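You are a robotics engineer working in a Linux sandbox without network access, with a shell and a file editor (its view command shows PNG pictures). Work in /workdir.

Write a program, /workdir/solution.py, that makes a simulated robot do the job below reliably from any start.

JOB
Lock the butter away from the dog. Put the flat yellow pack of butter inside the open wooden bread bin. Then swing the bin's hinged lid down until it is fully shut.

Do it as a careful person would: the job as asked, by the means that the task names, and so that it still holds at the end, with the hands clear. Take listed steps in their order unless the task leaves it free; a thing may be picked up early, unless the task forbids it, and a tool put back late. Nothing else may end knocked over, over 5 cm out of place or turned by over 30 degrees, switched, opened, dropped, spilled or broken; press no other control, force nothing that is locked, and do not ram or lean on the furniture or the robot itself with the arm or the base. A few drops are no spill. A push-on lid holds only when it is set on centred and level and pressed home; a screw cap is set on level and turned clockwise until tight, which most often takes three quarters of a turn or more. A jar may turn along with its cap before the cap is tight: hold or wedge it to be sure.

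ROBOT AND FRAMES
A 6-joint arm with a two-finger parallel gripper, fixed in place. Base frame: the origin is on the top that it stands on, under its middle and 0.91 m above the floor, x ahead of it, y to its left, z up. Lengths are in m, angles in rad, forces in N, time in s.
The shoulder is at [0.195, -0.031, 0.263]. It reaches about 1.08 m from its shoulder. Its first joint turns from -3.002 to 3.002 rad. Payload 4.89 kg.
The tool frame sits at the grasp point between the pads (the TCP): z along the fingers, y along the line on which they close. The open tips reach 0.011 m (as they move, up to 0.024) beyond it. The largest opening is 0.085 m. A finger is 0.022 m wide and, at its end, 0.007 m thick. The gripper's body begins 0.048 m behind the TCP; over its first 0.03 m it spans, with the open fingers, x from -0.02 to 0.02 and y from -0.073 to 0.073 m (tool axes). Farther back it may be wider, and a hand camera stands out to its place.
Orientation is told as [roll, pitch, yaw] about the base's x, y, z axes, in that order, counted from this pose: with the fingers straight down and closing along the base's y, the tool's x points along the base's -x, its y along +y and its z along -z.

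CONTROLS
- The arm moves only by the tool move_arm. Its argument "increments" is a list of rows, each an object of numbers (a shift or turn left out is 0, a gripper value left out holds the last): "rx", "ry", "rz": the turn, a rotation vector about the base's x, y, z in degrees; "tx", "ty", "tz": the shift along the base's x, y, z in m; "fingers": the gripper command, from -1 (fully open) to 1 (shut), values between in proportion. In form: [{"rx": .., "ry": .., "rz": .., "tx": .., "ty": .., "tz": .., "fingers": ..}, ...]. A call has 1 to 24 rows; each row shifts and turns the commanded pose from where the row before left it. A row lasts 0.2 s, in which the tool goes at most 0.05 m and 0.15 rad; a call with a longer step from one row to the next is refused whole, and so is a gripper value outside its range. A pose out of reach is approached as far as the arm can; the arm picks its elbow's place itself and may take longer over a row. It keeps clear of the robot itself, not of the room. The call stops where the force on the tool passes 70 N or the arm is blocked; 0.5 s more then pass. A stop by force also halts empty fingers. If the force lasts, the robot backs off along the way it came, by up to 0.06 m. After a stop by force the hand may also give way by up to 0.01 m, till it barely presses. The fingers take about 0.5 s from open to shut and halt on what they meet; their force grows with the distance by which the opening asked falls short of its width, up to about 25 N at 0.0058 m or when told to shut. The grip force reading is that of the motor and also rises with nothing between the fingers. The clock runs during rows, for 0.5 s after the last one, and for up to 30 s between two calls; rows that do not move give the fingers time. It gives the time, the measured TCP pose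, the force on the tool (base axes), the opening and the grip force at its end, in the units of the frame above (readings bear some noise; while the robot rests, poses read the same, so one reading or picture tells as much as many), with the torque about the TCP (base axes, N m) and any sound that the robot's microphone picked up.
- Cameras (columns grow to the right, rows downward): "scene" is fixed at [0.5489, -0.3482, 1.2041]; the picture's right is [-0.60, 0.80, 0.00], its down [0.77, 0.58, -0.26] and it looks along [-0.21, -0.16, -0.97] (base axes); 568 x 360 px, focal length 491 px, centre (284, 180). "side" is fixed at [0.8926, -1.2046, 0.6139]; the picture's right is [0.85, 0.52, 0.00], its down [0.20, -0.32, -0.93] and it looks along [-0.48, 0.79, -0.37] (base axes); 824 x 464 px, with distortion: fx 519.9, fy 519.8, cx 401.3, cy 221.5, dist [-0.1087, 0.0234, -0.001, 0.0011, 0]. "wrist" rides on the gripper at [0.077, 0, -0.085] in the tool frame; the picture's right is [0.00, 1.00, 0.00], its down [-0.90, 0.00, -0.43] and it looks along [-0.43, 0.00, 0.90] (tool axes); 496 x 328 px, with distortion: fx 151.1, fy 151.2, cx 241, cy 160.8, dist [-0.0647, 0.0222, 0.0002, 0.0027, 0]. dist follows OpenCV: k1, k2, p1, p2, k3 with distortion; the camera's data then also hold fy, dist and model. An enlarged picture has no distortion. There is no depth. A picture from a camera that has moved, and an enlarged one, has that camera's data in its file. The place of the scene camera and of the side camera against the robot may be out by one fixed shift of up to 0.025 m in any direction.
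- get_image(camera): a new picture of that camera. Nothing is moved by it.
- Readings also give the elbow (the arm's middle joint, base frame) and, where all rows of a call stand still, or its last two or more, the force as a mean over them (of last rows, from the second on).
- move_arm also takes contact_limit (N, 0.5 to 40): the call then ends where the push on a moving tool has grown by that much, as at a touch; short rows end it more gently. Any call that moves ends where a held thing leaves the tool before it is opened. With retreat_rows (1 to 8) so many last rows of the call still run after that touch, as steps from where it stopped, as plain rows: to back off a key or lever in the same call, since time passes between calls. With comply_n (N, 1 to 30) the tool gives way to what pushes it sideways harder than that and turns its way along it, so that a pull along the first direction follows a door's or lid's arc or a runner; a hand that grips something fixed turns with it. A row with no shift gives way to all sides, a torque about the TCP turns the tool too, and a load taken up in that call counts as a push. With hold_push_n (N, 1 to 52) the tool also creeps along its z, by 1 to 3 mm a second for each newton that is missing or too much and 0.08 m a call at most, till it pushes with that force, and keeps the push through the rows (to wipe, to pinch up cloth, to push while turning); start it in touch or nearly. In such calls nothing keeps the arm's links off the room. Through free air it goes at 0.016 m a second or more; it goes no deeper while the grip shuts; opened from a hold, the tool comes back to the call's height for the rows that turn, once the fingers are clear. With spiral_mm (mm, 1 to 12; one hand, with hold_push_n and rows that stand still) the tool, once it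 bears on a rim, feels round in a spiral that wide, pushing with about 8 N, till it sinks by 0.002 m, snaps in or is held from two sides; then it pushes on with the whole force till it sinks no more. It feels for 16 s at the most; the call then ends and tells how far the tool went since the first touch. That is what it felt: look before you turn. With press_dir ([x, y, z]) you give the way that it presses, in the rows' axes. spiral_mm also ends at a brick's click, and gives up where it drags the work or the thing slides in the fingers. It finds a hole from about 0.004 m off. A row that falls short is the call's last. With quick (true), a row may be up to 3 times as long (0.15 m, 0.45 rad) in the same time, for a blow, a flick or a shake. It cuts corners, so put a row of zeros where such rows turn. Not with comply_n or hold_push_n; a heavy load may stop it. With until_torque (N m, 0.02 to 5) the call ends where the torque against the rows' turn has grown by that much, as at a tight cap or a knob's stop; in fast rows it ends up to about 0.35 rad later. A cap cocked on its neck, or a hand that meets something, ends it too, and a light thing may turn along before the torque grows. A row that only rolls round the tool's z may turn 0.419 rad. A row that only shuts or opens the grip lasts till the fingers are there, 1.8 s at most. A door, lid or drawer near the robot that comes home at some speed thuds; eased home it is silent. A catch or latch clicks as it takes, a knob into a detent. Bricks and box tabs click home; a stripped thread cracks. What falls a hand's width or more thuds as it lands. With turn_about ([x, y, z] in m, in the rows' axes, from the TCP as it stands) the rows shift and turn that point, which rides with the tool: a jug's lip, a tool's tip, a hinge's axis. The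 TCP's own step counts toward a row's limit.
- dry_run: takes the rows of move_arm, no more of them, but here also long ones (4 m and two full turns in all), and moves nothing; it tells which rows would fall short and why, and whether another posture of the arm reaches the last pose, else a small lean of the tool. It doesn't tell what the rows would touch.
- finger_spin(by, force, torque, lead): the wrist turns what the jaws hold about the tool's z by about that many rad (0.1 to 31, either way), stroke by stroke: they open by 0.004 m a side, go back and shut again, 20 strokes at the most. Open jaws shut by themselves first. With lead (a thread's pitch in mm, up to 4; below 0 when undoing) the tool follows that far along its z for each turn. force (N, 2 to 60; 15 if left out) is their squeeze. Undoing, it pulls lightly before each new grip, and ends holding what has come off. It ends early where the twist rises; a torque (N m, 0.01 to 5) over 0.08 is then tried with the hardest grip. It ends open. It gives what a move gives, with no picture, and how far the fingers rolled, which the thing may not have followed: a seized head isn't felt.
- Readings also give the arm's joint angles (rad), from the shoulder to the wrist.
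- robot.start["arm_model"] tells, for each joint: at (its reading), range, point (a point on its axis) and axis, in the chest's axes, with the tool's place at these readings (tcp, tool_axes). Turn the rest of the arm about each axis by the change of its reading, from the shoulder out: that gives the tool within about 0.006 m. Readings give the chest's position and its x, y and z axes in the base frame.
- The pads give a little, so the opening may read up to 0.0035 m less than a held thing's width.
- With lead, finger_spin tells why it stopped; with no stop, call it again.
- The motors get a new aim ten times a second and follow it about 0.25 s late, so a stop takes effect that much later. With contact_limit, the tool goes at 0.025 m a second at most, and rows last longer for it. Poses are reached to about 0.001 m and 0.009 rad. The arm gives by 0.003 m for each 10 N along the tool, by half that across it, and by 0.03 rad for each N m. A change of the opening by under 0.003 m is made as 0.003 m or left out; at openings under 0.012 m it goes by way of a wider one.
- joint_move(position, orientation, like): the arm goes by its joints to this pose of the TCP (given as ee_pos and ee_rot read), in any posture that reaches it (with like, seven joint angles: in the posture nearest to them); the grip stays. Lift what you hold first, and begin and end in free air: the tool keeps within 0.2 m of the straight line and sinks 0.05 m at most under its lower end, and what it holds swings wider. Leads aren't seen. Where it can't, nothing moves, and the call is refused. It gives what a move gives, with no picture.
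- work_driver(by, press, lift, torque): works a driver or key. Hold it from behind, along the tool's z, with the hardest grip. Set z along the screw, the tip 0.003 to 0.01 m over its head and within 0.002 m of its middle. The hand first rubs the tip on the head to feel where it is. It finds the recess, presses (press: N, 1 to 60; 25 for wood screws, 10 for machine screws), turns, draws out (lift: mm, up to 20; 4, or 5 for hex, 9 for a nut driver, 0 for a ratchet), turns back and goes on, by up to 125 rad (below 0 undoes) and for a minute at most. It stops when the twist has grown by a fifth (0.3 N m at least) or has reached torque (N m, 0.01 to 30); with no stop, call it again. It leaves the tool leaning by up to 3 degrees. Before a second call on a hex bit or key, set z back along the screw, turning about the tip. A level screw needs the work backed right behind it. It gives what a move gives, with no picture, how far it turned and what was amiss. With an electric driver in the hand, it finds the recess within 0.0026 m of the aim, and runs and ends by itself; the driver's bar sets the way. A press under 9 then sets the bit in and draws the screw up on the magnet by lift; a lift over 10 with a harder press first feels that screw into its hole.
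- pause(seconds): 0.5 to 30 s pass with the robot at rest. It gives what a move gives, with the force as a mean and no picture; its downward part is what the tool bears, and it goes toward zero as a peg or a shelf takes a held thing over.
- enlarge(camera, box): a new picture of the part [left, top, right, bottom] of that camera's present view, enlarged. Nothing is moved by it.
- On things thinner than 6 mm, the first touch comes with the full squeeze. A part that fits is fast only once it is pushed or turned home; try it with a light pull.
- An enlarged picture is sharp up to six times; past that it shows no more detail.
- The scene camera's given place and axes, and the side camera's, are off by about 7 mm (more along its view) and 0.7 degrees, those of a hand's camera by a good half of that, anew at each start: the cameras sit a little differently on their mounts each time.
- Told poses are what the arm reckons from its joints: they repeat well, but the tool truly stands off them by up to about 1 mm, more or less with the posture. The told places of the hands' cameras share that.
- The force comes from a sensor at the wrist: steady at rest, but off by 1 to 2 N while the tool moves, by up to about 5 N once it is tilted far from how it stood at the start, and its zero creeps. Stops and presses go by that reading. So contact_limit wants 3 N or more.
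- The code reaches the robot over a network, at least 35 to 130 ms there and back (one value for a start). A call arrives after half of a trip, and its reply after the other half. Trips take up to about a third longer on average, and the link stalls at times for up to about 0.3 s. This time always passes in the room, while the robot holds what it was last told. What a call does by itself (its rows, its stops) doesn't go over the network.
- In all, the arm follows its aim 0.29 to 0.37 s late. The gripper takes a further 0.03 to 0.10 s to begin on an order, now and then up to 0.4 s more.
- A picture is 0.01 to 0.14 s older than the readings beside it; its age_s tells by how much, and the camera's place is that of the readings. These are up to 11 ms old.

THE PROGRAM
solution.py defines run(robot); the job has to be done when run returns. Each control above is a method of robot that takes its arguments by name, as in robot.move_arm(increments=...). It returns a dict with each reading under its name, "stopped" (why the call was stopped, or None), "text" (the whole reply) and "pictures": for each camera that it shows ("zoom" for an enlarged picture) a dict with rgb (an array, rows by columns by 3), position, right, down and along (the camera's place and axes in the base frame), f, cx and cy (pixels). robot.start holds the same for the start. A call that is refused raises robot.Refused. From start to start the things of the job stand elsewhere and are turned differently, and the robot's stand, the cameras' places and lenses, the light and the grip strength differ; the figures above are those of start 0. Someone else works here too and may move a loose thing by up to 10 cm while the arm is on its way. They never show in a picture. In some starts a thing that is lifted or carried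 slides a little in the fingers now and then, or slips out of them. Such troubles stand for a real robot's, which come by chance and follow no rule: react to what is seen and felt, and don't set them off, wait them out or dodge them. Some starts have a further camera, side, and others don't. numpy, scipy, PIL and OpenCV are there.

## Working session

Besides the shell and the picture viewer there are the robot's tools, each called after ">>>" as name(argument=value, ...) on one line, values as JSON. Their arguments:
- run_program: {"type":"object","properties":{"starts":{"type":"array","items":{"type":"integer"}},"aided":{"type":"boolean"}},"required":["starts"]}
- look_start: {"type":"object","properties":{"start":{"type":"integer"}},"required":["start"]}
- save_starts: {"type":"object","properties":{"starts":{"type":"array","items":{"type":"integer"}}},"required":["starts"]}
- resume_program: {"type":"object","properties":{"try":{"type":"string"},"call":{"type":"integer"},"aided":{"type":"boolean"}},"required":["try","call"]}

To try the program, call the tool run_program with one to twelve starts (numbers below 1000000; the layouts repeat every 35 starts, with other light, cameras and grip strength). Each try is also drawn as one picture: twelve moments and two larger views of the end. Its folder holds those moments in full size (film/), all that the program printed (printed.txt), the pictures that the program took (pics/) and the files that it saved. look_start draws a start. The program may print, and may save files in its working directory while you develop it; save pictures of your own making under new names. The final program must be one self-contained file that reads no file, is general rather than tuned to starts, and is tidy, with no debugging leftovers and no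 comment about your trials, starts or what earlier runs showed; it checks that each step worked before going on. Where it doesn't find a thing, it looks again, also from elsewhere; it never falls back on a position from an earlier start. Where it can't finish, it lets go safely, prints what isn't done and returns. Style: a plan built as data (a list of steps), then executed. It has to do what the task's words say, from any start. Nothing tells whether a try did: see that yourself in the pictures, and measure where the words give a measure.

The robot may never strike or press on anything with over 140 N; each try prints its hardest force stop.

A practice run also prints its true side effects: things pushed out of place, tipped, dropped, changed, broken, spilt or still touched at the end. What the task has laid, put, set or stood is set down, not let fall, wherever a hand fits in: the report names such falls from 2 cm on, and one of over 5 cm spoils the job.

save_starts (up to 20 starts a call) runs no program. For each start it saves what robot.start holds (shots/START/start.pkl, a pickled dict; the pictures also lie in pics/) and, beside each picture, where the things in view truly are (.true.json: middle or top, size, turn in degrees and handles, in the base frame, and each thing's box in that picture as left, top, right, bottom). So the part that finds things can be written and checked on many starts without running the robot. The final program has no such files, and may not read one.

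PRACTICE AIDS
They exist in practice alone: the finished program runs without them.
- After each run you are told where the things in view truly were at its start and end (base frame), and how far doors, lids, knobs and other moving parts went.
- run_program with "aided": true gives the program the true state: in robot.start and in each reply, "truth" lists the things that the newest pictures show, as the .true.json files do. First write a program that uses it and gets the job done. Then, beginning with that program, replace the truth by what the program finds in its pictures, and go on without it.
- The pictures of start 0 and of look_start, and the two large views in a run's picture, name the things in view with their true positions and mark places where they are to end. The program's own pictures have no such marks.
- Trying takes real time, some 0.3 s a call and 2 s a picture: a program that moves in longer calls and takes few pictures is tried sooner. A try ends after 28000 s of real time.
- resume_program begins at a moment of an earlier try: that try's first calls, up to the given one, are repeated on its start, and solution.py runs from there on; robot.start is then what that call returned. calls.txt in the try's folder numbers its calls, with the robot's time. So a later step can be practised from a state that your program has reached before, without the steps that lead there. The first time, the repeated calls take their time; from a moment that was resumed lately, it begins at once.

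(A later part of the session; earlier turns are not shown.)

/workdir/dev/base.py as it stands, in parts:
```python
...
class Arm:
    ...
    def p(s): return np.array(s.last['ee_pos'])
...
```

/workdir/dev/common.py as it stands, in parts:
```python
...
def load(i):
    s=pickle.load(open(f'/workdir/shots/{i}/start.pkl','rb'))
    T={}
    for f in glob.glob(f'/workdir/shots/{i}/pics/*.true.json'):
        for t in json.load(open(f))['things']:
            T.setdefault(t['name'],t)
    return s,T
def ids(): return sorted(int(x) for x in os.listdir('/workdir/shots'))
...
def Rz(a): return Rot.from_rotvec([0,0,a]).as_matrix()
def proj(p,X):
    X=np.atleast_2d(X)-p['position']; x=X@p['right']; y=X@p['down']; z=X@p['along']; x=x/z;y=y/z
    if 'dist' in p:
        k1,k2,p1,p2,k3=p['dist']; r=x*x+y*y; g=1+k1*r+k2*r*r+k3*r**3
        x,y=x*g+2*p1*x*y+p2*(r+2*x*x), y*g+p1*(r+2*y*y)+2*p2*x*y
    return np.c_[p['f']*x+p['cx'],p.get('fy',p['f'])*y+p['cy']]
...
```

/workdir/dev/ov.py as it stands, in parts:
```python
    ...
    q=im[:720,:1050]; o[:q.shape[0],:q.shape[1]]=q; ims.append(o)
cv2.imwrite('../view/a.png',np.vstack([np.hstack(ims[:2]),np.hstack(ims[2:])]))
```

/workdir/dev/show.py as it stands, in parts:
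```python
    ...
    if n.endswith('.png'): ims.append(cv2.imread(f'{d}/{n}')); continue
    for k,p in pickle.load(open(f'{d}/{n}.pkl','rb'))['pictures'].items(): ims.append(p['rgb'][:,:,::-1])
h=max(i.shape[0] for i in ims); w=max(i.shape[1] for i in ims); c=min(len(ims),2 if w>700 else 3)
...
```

View /workdir/view/b.png

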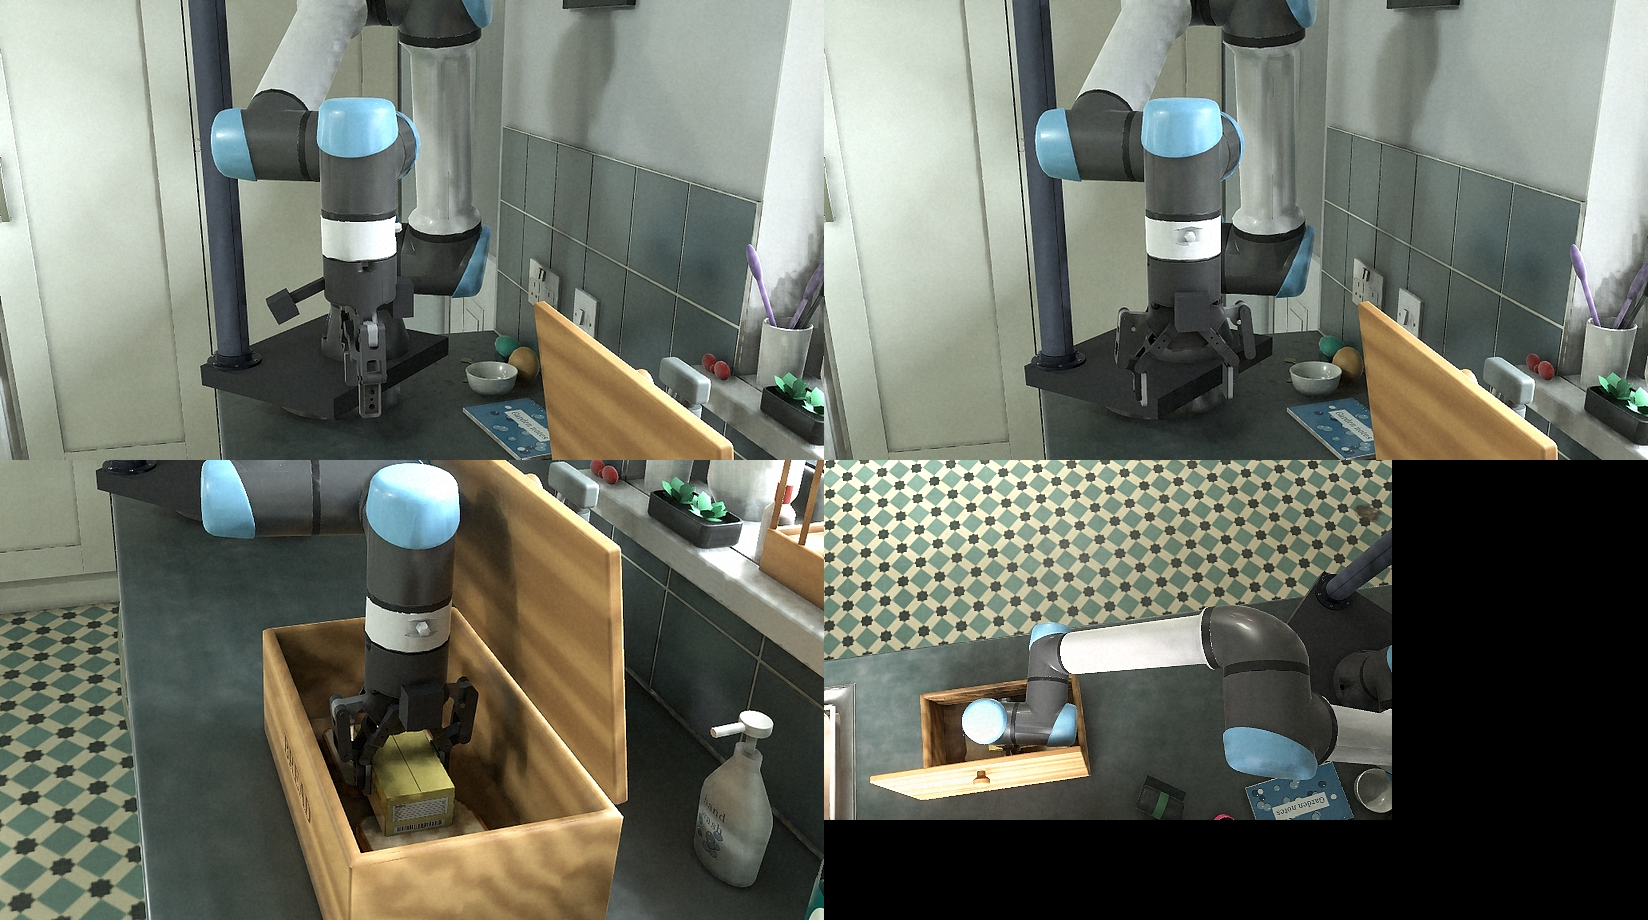

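View /workdir/view/a.png

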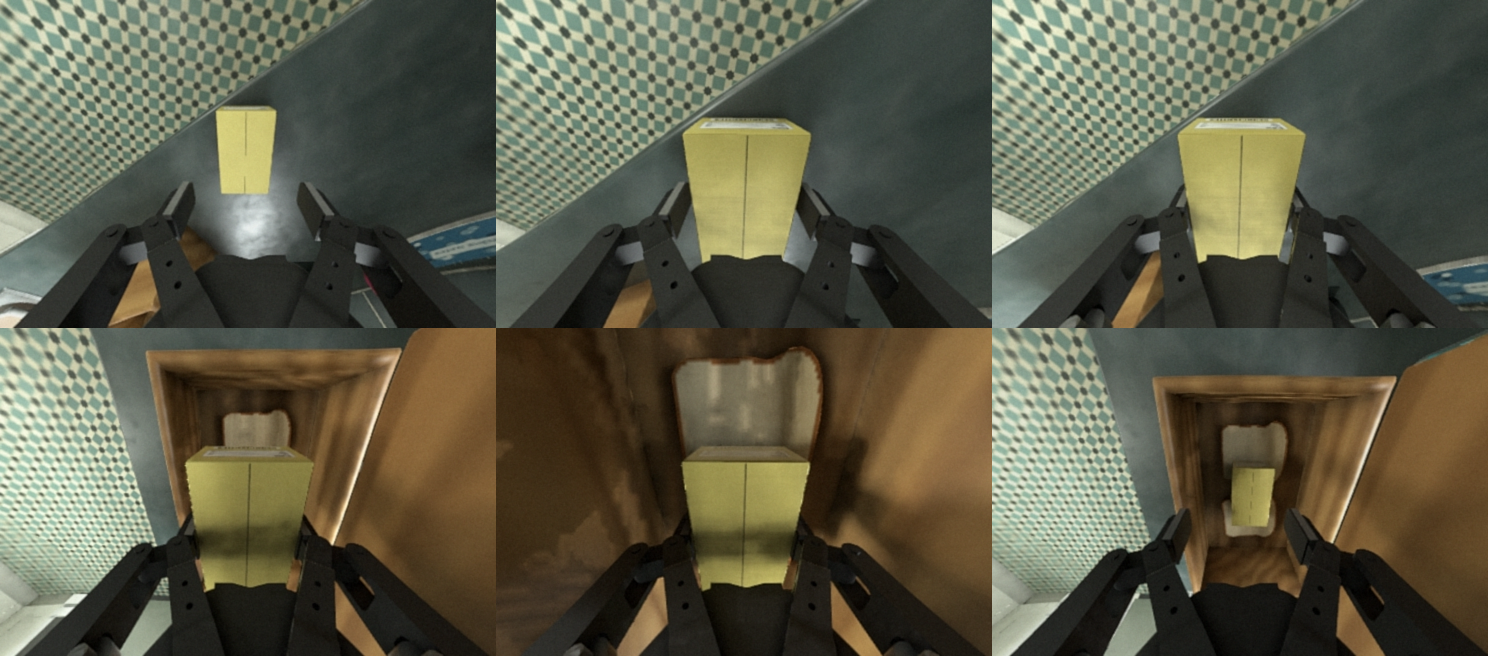

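```bash
cd /workdir/dev; cat > fing.py <<'E'
from common import *
ims=[]
for i in range(40):
    s,T=load(i); p=s['pictures']['wrist']; im=p['rgb'][165:245,160:330,::-1].astype(float)
    im=np.uint8(255*(im/255)**0.6); im=cv2.resize(im,None,fx=2,fy=2,interpolation=cv2.INTER_CUBIC)
    R=Rot.from_euler('xyz',s['ee_rot']).as_matrix()@np.diag([-1,1,-1]); 
    for y in(-.0426,.0426):
        q=(proj(p,s['ee_pos']+R@[0.011,y,0.011])[0]-[160,165])*2; cv2.circle(im,tuple(np.int32(q)),2,(0,0,255),-1)
    cv2.putText(im,str(i),(5,20),0,0.6,(0,0,255),2); ims.append(im)
    if i<4: print(p['cx'],p['cy'],p['dist'],R.T@(p['position']-s['ee_pos']),R.T@p['along'])
cv2.imwrite('../view/a.png',np.vstack([np.hstack(ims[r*5:r*5+5]) for r in range(8)]))
E
python3 fing.py
```

```text
241.0 160.8 [-0.0647  0.0222  0.0002  0.0027  0.    ] [ 0.077   0.0006 -0.0839] [-4.302e-01 -6.000e-04  9.027e-01]
241.0 160.8 [-0.0647  0.0222  0.0002  0.0027  0.    ] [ 7.77e-02  1.00e-04 -8.32e-02] [-4.301e-01  5.000e-04  9.028e-01]
241.0 160.8 [-0.0647  0.0222  0.0002  0.0027  0.    ] [ 0.07870046 -0.0004213  -0.083     ] [-4.29599985e-01 -2.29600028e-04  9.03100000e-01]
241.0 160.8 [-0.0647  0.0222  0.0002  0.0027  0.    ] [ 0.0765  0.0003 -0.0836] [-4.312e-01  9.000e-04  9.022e-01]
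```

View /workdir/view/a.png

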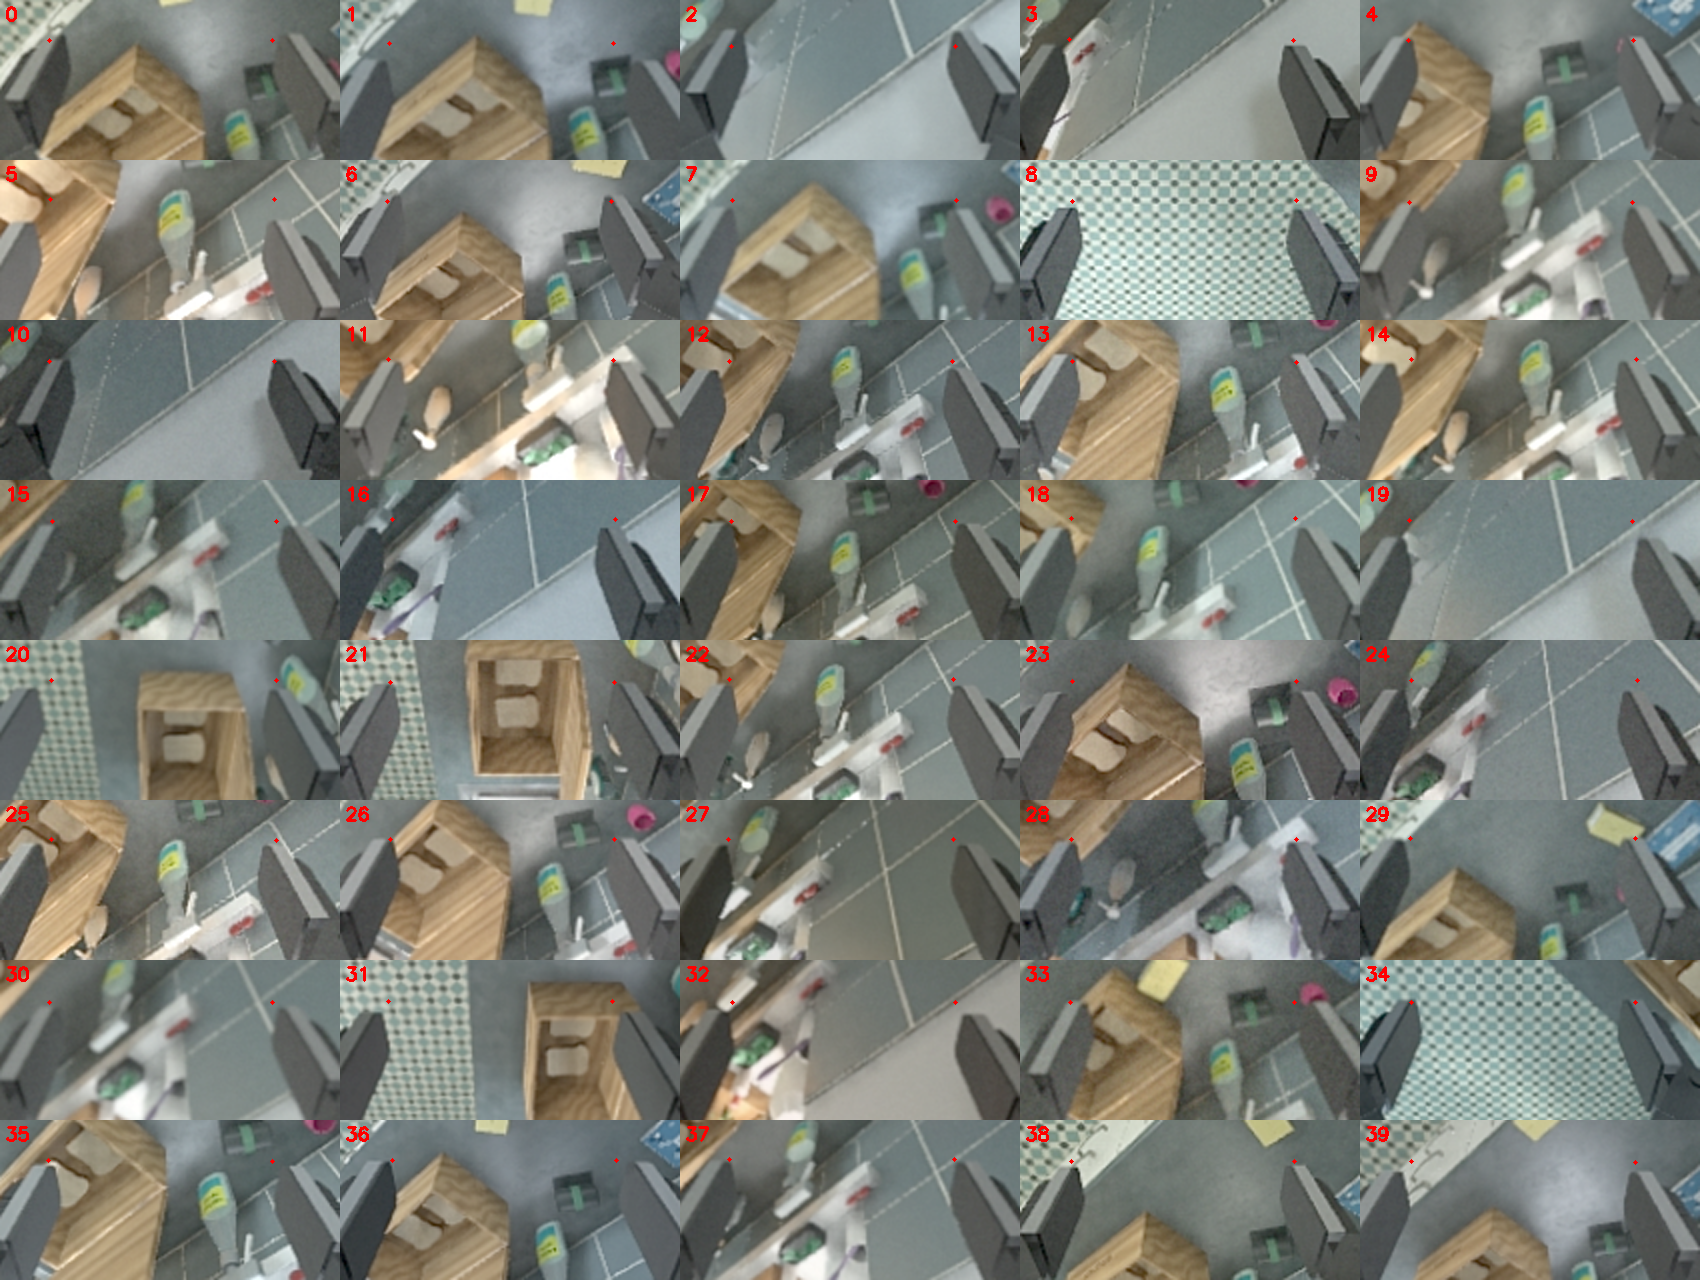

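>>> save_starts(starts=[40,41,42,43,44,45,46,47,48,49,50,51,52,53,54,55,56,57,58,59])

```text
shots/40: start.pkl, pics/000_scene.true.json, pics/000_wrist.true.json, pics/000_side.true.json
shots/41: start.pkl, pics/000_scene.true.json, pics/000_wrist.true.json, pics/000_side.true.json
shots/42: start.pkl, pics/000_scene.true.json, pics/000_wrist.true.json, pics/000_side.true.json
shots/43: start.pkl, pics/000_scene.true.json, pics/000_wrist.true.json, pics/000_side.true.json
shots/44: start.pkl, pics/000_scene.true.json, pics/000_wrist.true.json, pics/000_side.true.json
shots/45: start.pkl, pics/000_scene.true.json, pics/000_wrist.true.json, pics/000_side.true.json
shots/46: start.pkl, pics/000_scene.true.json, pics/000_wrist.true.json, pics/000_side.true.json
shots/47: start.pkl, pics/000_scene.true.json, pics/000_wrist.true.json, pics/000_side.true.json
shots/48: start.pkl, pics/000_scene.true.json, pics/000_wrist.true.json, pics/000_side.true.json
shots/49: start.pkl, pics/000_scene.true.json, pics/000_wrist.true.json, pics/000_side.true.json
shots/50: start.pkl, pics/000_scene.true.json, pics/000_wrist.true.json, pics/000_side.true.json
shots/51: start.pkl, pics/000_scene.true.json, pics/000_wrist.true.json, pics/000_side.true.json
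shots/52: start.pkl, pics/000_scene.true.json, pics/000_wrist.true.json, pics/000_side.true.json
shots/53: start.pkl, pics/000_scene.true.json, pics/000_wrist.true.json, pics/000_side.true.json
shots/54: start.pkl, pics/000_scene.true.json, pics/000_wrist.true.json, pics/000_side.true.json
shots/55: start.pkl, pics/000_scene.true.json, pics/000_wrist.true.json, pics/000_side.true.json
shots/56: start.pkl, pics/000_scene.true.json, pics/000_wrist.true.json, pics/000_side.true.json
shots/57: start.pkl, pics/000_scene.true.json, pics/000_wrist.true.json, pics/000_side.true.json
shots/58: start.pkl, pics/000_scene.true.json, pics/000_wrist.true.json, pics/000_side.true.json
shots/59: start.pkl, pics/000_scene.true.json, pics/000_wrist.true.json, pics/000_side.true.json
```

>>> save_starts(starts=[60,61,62,63,64,65,66,67,68,69,70,71,72,73,74,75,76,77,78,79])

```text
shots/60: start.pkl, pics/000_scene.true.json, pics/000_wrist.true.json, pics/000_side.true.json
shots/61: start.pkl, pics/000_scene.true.json, pics/000_wrist.true.json, pics/000_side.true.json
shots/62: start.pkl, pics/000_scene.true.json, pics/000_wrist.true.json, pics/000_side.true.json
shots/63: start.pkl, pics/000_scene.true.json, pics/000_wrist.true.json, pics/000_side.true.json
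shots/64: start.pkl, pics/000_scene.true.json, pics/000_wrist.true.json, pics/000_side.true.json
shots/65: start.pkl, pics/000_scene.true.json, pics/000_wrist.true.json, pics/000_side.true.json
shots/66: start.pkl, pics/000_scene.true.json, pics/000_wrist.true.json, pics/000_side.true.json
shots/67: start.pkl, pics/000_scene.true.json, pics/000_wrist.true.json, pics/000_side.true.json
shots/68: start.pkl, pics/000_scene.true.json, pics/000_wrist.true.json, pics/000_side.true.json
shots/69: start.pkl, pics/000_scene.true.json, pics/000_wrist.true.json, pics/000_side.true.json
shots/70: start.pkl, pics/000_scene.true.json, pics/000_wrist.true.json, pics/000_side.true.json
shots/71: start.pkl, pics/000_scene.true.json, pics/000_wrist.true.json, pics/000_side.true.json
shots/72: start.pkl, pics/000_scene.true.json, pics/000_wrist.true.json, pics/000_side.true.json
shots/73: start.pkl, pics/000_scene.true.json, pics/000_wrist.true.json, pics/000_side.true.json
shots/74: start.pkl, pics/000_scene.true.json, pics/000_wrist.true.json, pics/000_side.true.json
shots/75: start.pkl, pics/000_scene.true.json, pics/000_wrist.true.json, pics/000_side.true.json
shots/76: start.pkl, pics/000_scene.true.json, pics/000_wrist.true.json, pics/000_side.true.json
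shots/77: start.pkl, pics/000_scene.true.json, pics/000_wrist.true.json, pics/000_side.true.json
shots/78: start.pkl, pics/000_scene.true.json, pics/000_wrist.true.json, pics/000_side.true.json
shots/79: start.pkl, pics/000_scene.true.json, pics/000_wrist.true.json, pics/000_side.true.json
```

>>> save_starts(starts=[80,81,82,83,84,85,86,87,88,89,90,91,92,93,94,95,96,97,98,99])

```text
shots/80: start.pkl, pics/000_scene.true.json, pics/000_wrist.true.json, pics/000_side.true.json
shots/81: start.pkl, pics/000_scene.true.json, pics/000_wrist.true.json, pics/000_side.true.json
shots/82: start.pkl, pics/000_scene.true.json, pics/000_wrist.true.json, pics/000_side.true.json
shots/83: start.pkl, pics/000_scene.true.json, pics/000_wrist.true.json, pics/000_side.true.json
shots/84: start.pkl, pics/000_scene.true.json, pics/000_wrist.true.json, pics/000_side.true.json
shots/85: start.pkl, pics/000_scene.true.json, pics/000_wrist.true.json, pics/000_side.true.json
shots/86: start.pkl, pics/000_scene.true.json, pics/000_wrist.true.json, pics/000_side.true.json
shots/87: start.pkl, pics/000_scene.true.json, pics/000_wrist.true.json, pics/000_side.true.json
shots/88: start.pkl, pics/000_scene.true.json, pics/000_wrist.true.json, pics/000_side.true.json
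shots/89: start.pkl, pics/000_scene.true.json, pics/000_wrist.true.json, pics/000_side.true.json
shots/90: start.pkl, pics/000_scene.true.json, pics/000_wrist.true.json, pics/000_side.true.json
shots/91: start.pkl, pics/000_scene.true.json, pics/000_wrist.true.json, pics/000_side.true.json
shots/92: start.pkl, pics/000_scene.true.json, pics/000_wrist.true.json, pics/000_side.true.json
shots/93: start.pkl, pics/000_scene.true.json, pics/000_wrist.true.json, pics/000_side.true.json
shots/94: start.pkl, pics/000_scene.true.json, pics/000_wrist.true.json, pics/000_side.true.json
shots/95: start.pkl, pics/000_scene.true.json, pics/000_wrist.true.json, pics/000_side.true.json
shots/96: start.pkl, pics/000_scene.true.json, pics/000_wrist.true.json, pics/000_side.true.json
shots/97: start.pkl, pics/000_scene.true.json, pics/000_wrist.true.json, pics/000_side.true.json
shots/98: start.pkl, pics/000_scene.true.json, pics/000_wrist.true.json, pics/000_side.true.json
shots/99: start.pkl, pics/000_scene.true.json, pics/000_wrist.true.json, pics/000_side.true.json
```

```bash
cd /workdir/dev; cat > col.py <<'E'
from common import *
def feat(rgb):
    x=np.log(cv2.GaussianBlur(rgb.astype(np.float32),(0,0),1.0)+8); return np.dstack([x[...,0]-x[...,1],x[...,1]-x[...,2],x[...,1]])
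def samp(p,F,P):
    q=proj(p,P); ok=(q[:,0]>0)&(q[:,1]>0)&(q[:,0]<F.shape[1]-1)&(q[:,1]<F.shape[0]-1); q=q[ok].astype(int); return F[q[:,1],q[:,0]]
cv=np.full((900,1600,3),255,np.uint8)
def dot(v,col,off):
    for a in v: cv2.circle(cv,(int(off+300+a[0]*800),int(700-a[1]*700)),1,col,-1)
rows=[]
rng=np.random.default_rng(0)
print('noside',[i for i in ids() if 'side' not in load(i)[0]['pictures']])
for i in ids():
    s,T=load(i); b=T['salted butter box'];n=T['bread bin inside']; B=Rz(np.radians(n['yaw'])); c=np.array(n['top'])*[1,1,0]
    p=s['pictures']['scene']; F=feat(p['rgb'])
    U=rng.uniform(-1,1,(60,3))
    bt=samp(p,F,b['centre']+(U*[.02,.008,0]+[0,0,.022])@Rz(np.radians(b['yaw'])).T)
    ct=samp(p,F,c+(U*[.1,.1,0]+[-.35,0,0])@B.T)
    wd=samp(p,F,c+(U*[.15,.09,.06]+[0,0,.07])@B.T)
    ld=samp(p,F,c+(U*[.15,.0,.08]+[0,0.085,.25])@B.T)
    fl=samp(p,F,c+(U*[.4,.1,0]+[-.2,-0.8,-.91])@B.T)
    grey=F[(np.abs(F[...,0])<0.3)&(np.abs(F[...,1])<0.3)&(F[...,2]<np.log(150))]; ref=np.median(grey,0)
    rows.append(np.r_[np.median(bt,0),np.median(ct,0),ref])
    for v,col in((fl,(0,160,0)),(ld,(255,0,255)),(wd,(0,0,255)),(ct,(0,0,0)),(bt,(255,100,0))):
        dot(v[:25],col,0); dot(v[:25]-ref,col,800)
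for off in(0,800):
    for g in np.arange(-.3,.61,.1): cv2.line(cv,(int(off+300+g*800),0),(int(off+300+g*800),900),(200,200,200) if abs(g)>.01 else (0,0,0),1)
for g in np.arange(-.2,1,.1): cv2.line(cv,(0,int(700-g*700)),(1600,int(700-g*700)),(200,200,200) if abs(g)>.01 else (0,0,0),1)
cv2.imwrite('../view/a.png',cv)
np.set_printoptions(precision=2,suppress=True); print(np.nanpercentile(rows,[0,5,50,95,100],axis=0))
E
python3 col.py
```

```text
noside []
[[-0.07  0.36  4.9  -0.23 -0.09  4.08 -0.21 -0.07  4.28]
 [-0.01  0.39  5.01 -0.17 -0.04  4.22 -0.16 -0.04  4.32]
 [ 0.03  0.49  5.25 -0.12  0.03  4.44 -0.11  0.04  4.44]
 [ 0.1   0.54  5.46 -0.06  0.09  4.63 -0.05  0.1   4.59]
 [ 0.23  0.57  5.55 -0.    0.1   4.88  0.02  0.13  4.69]]
```

View /workdir/view/a.png

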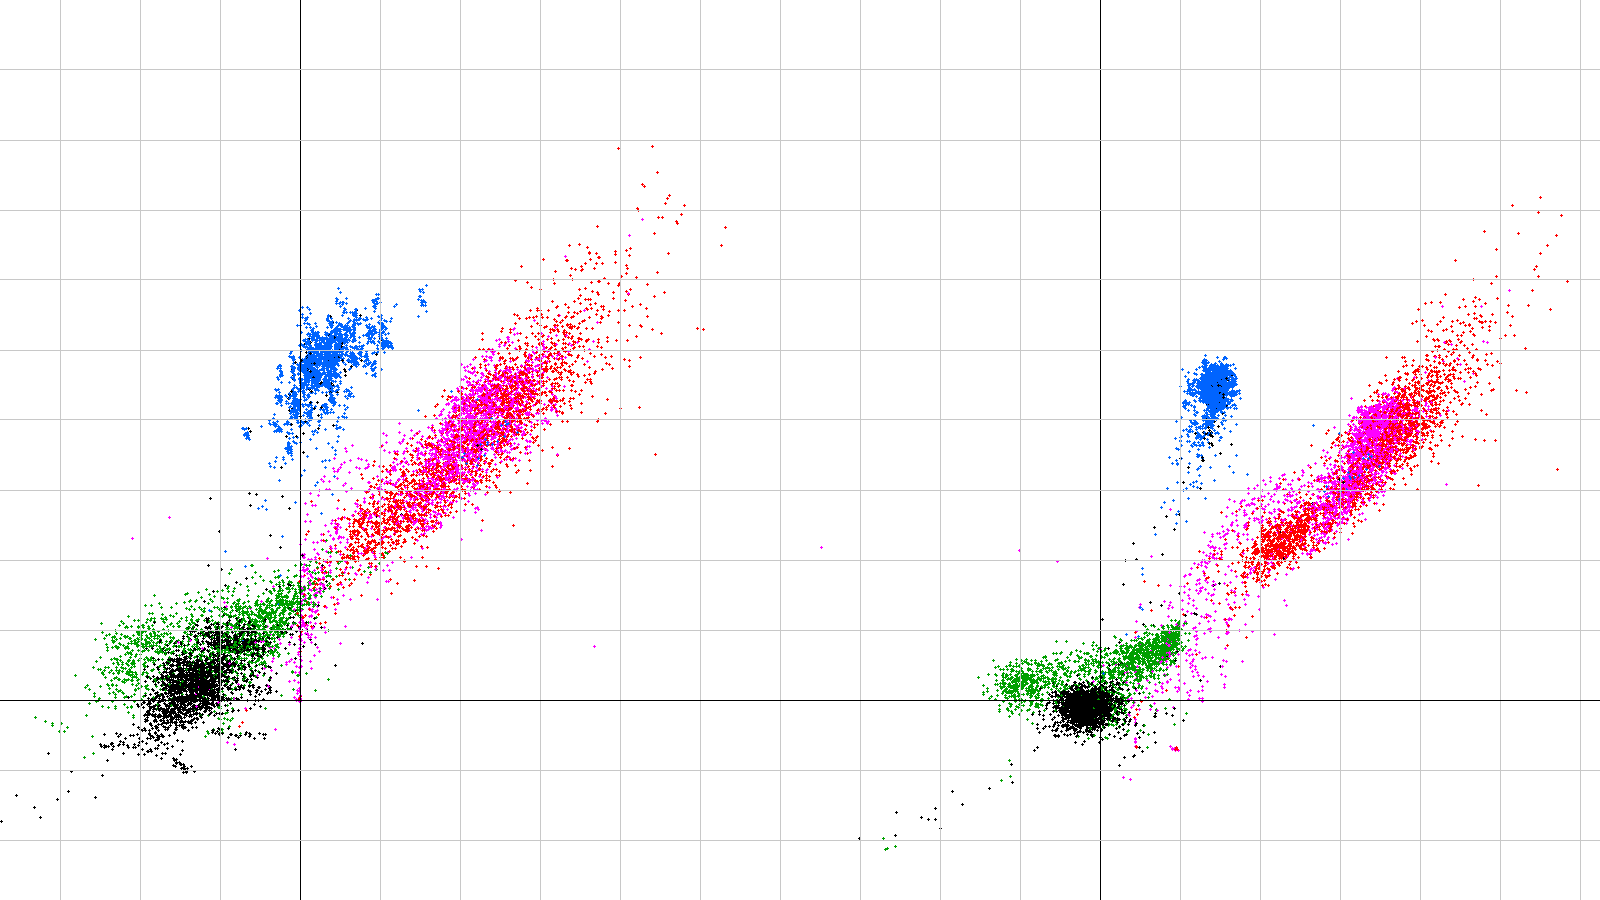

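```bash
cd /workdir/dev; cat > p1_see.py <<'E'
"""Put the pack of butter into the bread bin, then swing the bin's lid shut.

The pack and the bin are found by fitting box models to their outlines: roughly in the fixed
cameras, closely in the hand's camera. The job itself is the list PLAN at the end of the file.
Lengths are in metres and angles in radians.
"""
import itertools
from dataclasses import dataclass, replace

import cv2
import numpy as np
from scipy.optimize import minimize
from scipy.spatial.transform import Rotation

# ---------------------------------------------------------------------------------- the things

PACK_FLAT = (0.110, 0.065, 0.045)       # length, width and height as the pack lies
PACK_ON_SIDE = (0.110, 0.045, 0.065)
PACK_ON_END = (0.065, 0.045, 0.110)

# The bin's axes: u along the hinge, v from the front towards the hinge, z up.
BIN_HALF_U, BIN_HALF_V, BIN_RIM = 0.170, 0.110, 0.130
BOARD = 0.012                           # thickness of the walls, the floor and the lid
HINGE = np.array([0.0, BIN_HALF_V, 0.144])
LID_OPEN = np.radians(80)               # first guess; the angle is measured
BREAD_TOP = 0.025


def turn(axis, angle):
    return Rotation.from_euler(axis, angle).as_matrix()


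def wrap(angle, period=2 * np.pi):
    return (angle + period / 2) % period - period / 2


@dataclass
class Box:
    centre: np.ndarray
    axes: np.ndarray
    half: np.ndarray

    def corners(self):
        signs = np.array(list(itertools.product((-1, 1), repeat=3)))
        return self.centre + (signs * self.half) @ self.axes.T

    def distance(self, points):
        """Distance of each point from the box, below zero inside it."""
        beyond = np.abs((points - self.centre) @ self.axes) - self.half
        return np.linalg.norm(np.maximum(beyond, 0), axis=-1) + np.minimum(beyond.max(axis=-1), 0)


@dataclass
class Pack:
    x: float
    y: float
    yaw: float
    size: tuple = PACK_FLAT
    foot: float = 0.0

    STEPS = {"x": 0.01, "y": 0.01, "yaw": 0.2}

    @property
    def centre(self):
        return np.array([self.x, self.y, self.foot + self.size[2] / 2])

    def boxes(self):
        return [Box(self.centre, turn("z", self.yaw), np.array(self.size) / 2)]


@dataclass
class Bin:
    x: float
    y: float
    yaw: float
    lid: float = LID_OPEN

    STEPS = {"x": 0.02, "y": 0.02, "yaw": 0.1, "lid": 0.1}

    @property
    def axes(self):
        return turn("z", self.yaw)

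    def point(self, u, v, z):
        return np.array([self.x, self.y, 0.0]) + self.axes @ [u, v, z]

    def local(self, point):
        return (point - np.array([self.x, self.y, 0.0])) @ self.axes

    def on_lid(self, u, radius, above, angle):
        """The point at `radius` from the hinge and `above` the outer face, the lid at `angle`."""
        return self.point(*(HINGE + turn("x", -angle) @ [u, -radius, above]))

    def boxes(self):
        body = Box(self.point(0, 0, BIN_RIM / 2), self.axes,
                   np.array([BIN_HALF_U, BIN_HALF_V, BIN_RIM / 2]))
        lid = Box(self.on_lid(0, BIN_HALF_V, -BOARD / 2, self.lid), self.axes @ turn("x", -self.lid),
                  np.array([BIN_HALF_U, BIN_HALF_V, BOARD / 2]))
        return [body, lid]


# -------------------------------------------------------------------------------------- seeing

# What the open hand covers in its own camera: an outline in units of the focal length.
HAND_OUTLINE = np.array([(-2.0, 1.3), (-1.0, 0.36), (-0.62, 0.27), (-0.48, 0.07), (-0.28, 0.07),
                         (-0.28, 0.56), (0.28, 0.56), (0.28, 0.07), (0.48, 0.07), (0.62, 0.27),
                         (1.0, 0.36), (2.0, 1.3)])


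def chroma(rgb):
    """Per pixel: log of red over green, and of green over blue."""
    logs = np.log(cv2.GaussianBlur(rgb.astype(np.float32), (0, 0), 0.8) + 8)
    return logs[..., :2] - logs[..., 1:]


def colour_cast(picture):
    """The chroma that dull grey things have in this camera."""
    colours = chroma(picture["rgb"])
    dull = (np.abs(colours).max(axis=2) < 0.3) & (picture["rgb"][..., 1] < 150)
    return np.median(colours[dull], axis=0) if dull.any() else np.zeros(2)


class View:
    """A picture without its distortion, and how far each pixel speaks for butter or for wood."""

    def __init__(self, picture, cast, from_hand=False):
        self.origin = np.array(picture["position"])
        self.axes = np.array([picture["right"], picture["down"], picture["along"]])
        self.focal = np.array([picture["f"], picture.get("fy", picture["f"])])
        self.middle = np.array([picture["cx"], picture["cy"]]) - 0.5
        rgb = np.ascontiguousarray(picture["rgb"])
        self.seen = np.ones(rgb.shape[:2], np.uint8)
        if "dist" in picture:
            matrix = np.eye(3)
            matrix[:2, :2], matrix[:2, 2] = np.diag(self.focal), self.middle
            rgb, self.seen = (cv2.undistort(image, matrix, np.array(picture["dist"], float))
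                              for image in (rgb, self.seen))
        if from_hand:
            cv2.fillPoly(self.seen, [np.int32(HAND_OUTLINE * self.focal + self.middle)], 0)

        red, yellow = np.moveaxis(chroma(rgb) - cast, 2, 0)
        lemon = yellow - 1.3 * red
        butter = np.minimum.reduce([(yellow - 0.26) / 0.08, (lemon - 0.12) / 0.05, red / 0.04])
        wood = np.minimum((red + yellow - 0.30) / 0.10, (red - 0.10) / 0.05)
        wood[rgb[..., 0] > 245] = np.maximum(wood[rgb[..., 0] > 245], 0.2)    # glare hides colour
        self.butter = np.float32(np.clip(butter, -1, 1) * self.seen)
        self.wood = np.float32(np.clip(wood, -1, 1) * self.seen * (butter < 0))

    def on_level(self, pixel, z):
        """Where the ray through a pixel meets the height z; None if it runs flat or upward."""
        ray = np.append((np.array(pixel) - self.middle) / self.focal, 1) @ self.axes
        if ray[2] > -0.1:
            return None
        return self.origin + ray * (z - self.origin[2]) / ray[2]

    def outline(self, boxes, near=0.02):
        """A mask, from 0 to 255, of the pixels that the boxes cover."""
        mask = np.zeros_like(self.seen)
        for box in boxes:
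            points = (box.corners() - self.origin) @ self.axes.T
            front, behind = points[points[:, 2] >= near], points[points[:, 2] < near]
            if len(front) == 0:
                continue
            cuts = [a + (b - a) * (a[2] - near) / (a[2] - b[2]) for a in front for b in behind]
            points = np.vstack([front, *cuts])
            pixels = np.clip(points[:, :2] / points[:, 2:] * self.focal + self.middle, -2e4, 2e4)
            cv2.fillConvexPoly(mask, cv2.convexHull(np.int32(pixels * 16)), 255, cv2.LINE_AA, 4)
        return mask

    def fit(self, thing, evidence, steps=None, rounds=250):
        """Shift and turn a model till its outline holds the most evidence: (score, model)."""
        steps = steps or thing.STEPS

        def varied(change):
            return replace(thing, **{name: getattr(thing, name) + step * amount
                                     for (name, step), amount in zip(steps.items(), change)})

        def cost(change):
            mask = self.outline(varied(change).boxes())
            x, y, w, h = cv2.boundingRect(mask)
            return -float((mask[y:y + h, x:x + w] * evidence[y:y + h, x:x + w]).sum()) / 255

        simplex = np.vstack([np.zeros(len(steps)), np.eye(len(steps))])
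        best = minimize(cost, simplex[0], method="Nelder-Mead", options={
            "initial_simplex": simplex, "maxfev": rounds, "xatol": 0.01, "fatol": 0.5})
        return -best.fun, varied(best.x)

    def match(self, thing, evidence):
        """From 0 to 1: how well the evidence fills a model's outline and ends at its border."""
        mask = np.uint8(self.outline(thing.boxes()) > 127)
        width = 2 * int(2 + 0.1 * np.sqrt(mask.sum())) + 1
        around = cv2.dilate(mask, np.ones((width, width), np.uint8)) > 0
        inside = (mask > 0) & (evidence != 0)
        if inside.sum() < max(40, 0.25 * mask.sum()):
            return 0.0
        return (inside & (evidence > 0)).sum() / (inside | (around & (evidence > 0))).sum()

    def patches(self, evidence, z, least_area, count):
        """The places at height z of the largest patches of evidence, given in square metres."""
        solid = cv2.morphologyEx(np.uint8(evidence > 0), cv2.MORPH_OPEN, np.ones((3, 3), np.uint8))
        _, _, stats, middles = cv2.connectedComponentsWithStats(solid)
        places = []
        for index in 1 + np.argsort(-stats[1:, cv2.CC_STAT_AREA]):
            place = self.on_level(middles[index], z)
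            if place is not None and np.hypot(*place[:2]) < 1.3:
                scale = (place - self.origin) @ self.axes[2] / self.focal[0]
                if stats[index, cv2.CC_STAT_AREA] * scale ** 2 > least_area:
                    places.append(place)
        return places[:count]

    def find_bin(self, guess=None):
        """The bin, sought near a guess or else in the whole picture; None if nothing fits."""
        if guess is None:
            starts = [Bin(*place[:2], yaw) for place in self.patches(self.wood, BIN_RIM, 0.015, 3)
                      for yaw in np.radians(np.arange(0, 360, 30))]
            steps = {"x": 0.04, "y": 0.04, "yaw": 0.2}
            fits = [self.fit(start, self.wood, steps, rounds=50) for start in starts]
            starts = [model for _, model in sorted(fits, key=lambda fit: -fit[0])[:4]]
        else:
            starts = [guess]
        fits = [self.fit(self.fit(start, self.wood)[1], self.wood) for start in starts]
        if not fits:
            return None
        model = max(fits, key=lambda fit: fit[0])[1]
        return model if self.match(model, self.wood) > 0.75 else None

    def find_pack(self, foot=0.0, least_match=0.6):
        """The pack, resting at the height `foot` on any of its faces; None if nothing fits."""
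        found = []
        for place in self.patches(self.butter, foot + 0.035, 0.0015, 3):
            for size, favour in ((PACK_FLAT, 0.03), (PACK_ON_SIDE, 0.0), (PACK_ON_END, 0.0)):
                fits = [self.fit(Pack(*place[:2], yaw, size, foot), self.butter, rounds=40)
                        for yaw in np.radians([0, 45, 90, 135])]
                model = self.fit(max(fits, key=lambda fit: fit[0])[1], self.butter)[1]
                found.append((self.match(model, self.butter) + favour, model))
        match, model = max(found, key=lambda fit: fit[0], default=(0.0, None))
        return model if match > least_match else None
E
cat > t_scene.py <<'E'
import sys,time
from common import load,ids
from p1_see import *
cam=sys.argv[1]
E=[]
for i in ids()[int(sys.argv[2]):int(sys.argv[3])]:
    s,T=load(i); b=T['salted butter box'];n=T['bread bin inside']
    p=s['pictures'][cam]; t=time.time(); v=View(p,colour_cast(p),cam=='wrist')
    B=v.find_bin(); t1=time.time(); P=v.find_pack(); t2=time.time()
    eb=[(B.x-n['top'][0])*1e3,(B.y-n['top'][1])*1e3,np.degrees(wrap(B.yaw-np.radians(n['yaw']))),np.degrees(B.lid),v.match(B,v.wood)*100] if B else [np.nan]*5
    ep=[(P.x-b['centre'][0])*1e3,(P.y-b['centre'][1])*1e3,np.degrees(wrap(P.yaw-np.radians(b['yaw']),np.pi)),P.size[2]*1e3,v.match(P,v.butter)*100] if P else [np.nan]*5
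    E.append(eb+ep)
    if not B or not P or np.hypot(*eb[:2])>40 or abs(eb[2])>4 or abs(eb[3]-80)>5 or eb[4]<85 or np.hypot(*ep[:2])>40 or abs(ep[2])>6 or ep[3]>46 or ep[4]<70: print(i,np.round(eb),np.round(ep),'%.1f %.1f'%(t1-t,t2-t1))
np.set_printoptions(precision=1,suppress=True,linewidth=150); print(np.nanpercentile(E,[0,5,50,95,100],axis=0), t1-t,t2-t1)
E
export OMP_NUM_THREADS=1; (python3 t_scene.py scene 0 50 > /tmp/a.txt 2>&1 & python3 t_scene.py scene 50 100 > /tmp/b.txt 2>&1; wait); cat /tmp/a.txt /tmp/b.txt
```

```text
11 [-1.  4.  0. 80. 98.] [ -5.  -7. -12. 110.  76.] 0.4 0.1
41 [nan nan nan nan nan] [-23. -16.   0.  45.  93.] 0.4 0.1
[[-31.4 -30.6  -1.4  78.6  93.1 -30.9 -28.  -12.3  45.   76.1]
 [-20.9 -23.   -0.9  79.   94.1 -26.1 -25.4  -1.5  45.   84.5]
 [  1.1  -2.9   0.   80.3  97.3  -3.1  -1.7   0.   45.   91.1]
 [ 19.5  19.1   0.8  82.4  98.8  14.5  29.3   1.3  45.   95. ]
 [ 26.7  32.5   1.1  82.8  99.2  25.2  31.9   3.  110.   96.5]] 0.43299031257629395 0.07051301002502441
66 [11. 18. -0. 81. 97.] [ 2. 24. -1. 65. 94.] 0.4 0.1
72 [ 8.  4.  0. 80. 97.] [ 4.  4.  0. 65. 93.] 0.3 0.1
98 [  1.  15.  -0.  79. 100.] [nan nan nan nan nan] 0.3 0.1
[[-24.7 -21.6  -1.4  77.6  91.5 -31.8 -21.3  -5.9  45.   79. ]
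 [-18.1 -20.8  -0.9  78.7  93.9 -22.7 -18.1  -1.5  45.   88.2]
 [  1.6   3.   -0.   80.2  97.5  -0.6   4.3   0.1  45.   91.7]
 [ 16.9  18.6   0.5  82.1  99.   14.5  23.9   2.1  45.   95.6]
 [ 23.4  36.3   0.6  82.6  99.5  18.9  30.4   2.7  65.   96.2]] 0.5481321811676025 0.0735311508178711
```

```bash
cd /workdir/dev; cat > t_vis.py <<'E'
from p1_see import *
def vis(p,v,things):
    rgb=p['rgb']
    if 'dist' in p:
        K=np.eye(3);K[:2,:2]=np.diag(v.focal);K[:2,2]=v.middle; rgb=cv2.undistort(np.ascontiguousarray(rgb),K,np.array(p['dist']))
    im=rgb[:,:,::-1].copy(); ev=np.dstack([np.uint8(v.butter>0)*255,np.uint8(v.seen)*60,np.uint8(np.clip(v.wood,0,1)*255)])
    for t in things:
        if t is not None:
            c,_=cv2.findContours(np.uint8(v.outline(t.boxes())>127),cv2.RETR_LIST,cv2.CHAIN_APPROX_NONE)
            for x in(im,ev): cv2.drawContours(x,c,-1,(0,255,0),1)
    return im,ev
E
python3 -c "
from common import load
from t_vis import *
A=[]
for i in (11,41,66,72,98):
    s,T=load(i); p=s['pictures']['scene']; v=View(p,colour_cast(p)); A+=vis(p,v,[v.find_bin(),v.find_pack()]); print(colour_cast(p))
A+=[A[0]*0]*2
cv2.imwrite('../view/a.png',cv2.resize(np.vstack([np.hstack(A[r*4:r*4+4]) for r in range(3)]),None,fx=.75,fy=.75,interpolation=cv2.INTER_AREA))
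"
```

```text
[-0.06426609  0.10049117]
[-0.11960506 -0.01081276]
[-0.09454584  0.04784203]
[-0.0842793   0.10202146]
[-0.07713413  0.04721749]
```

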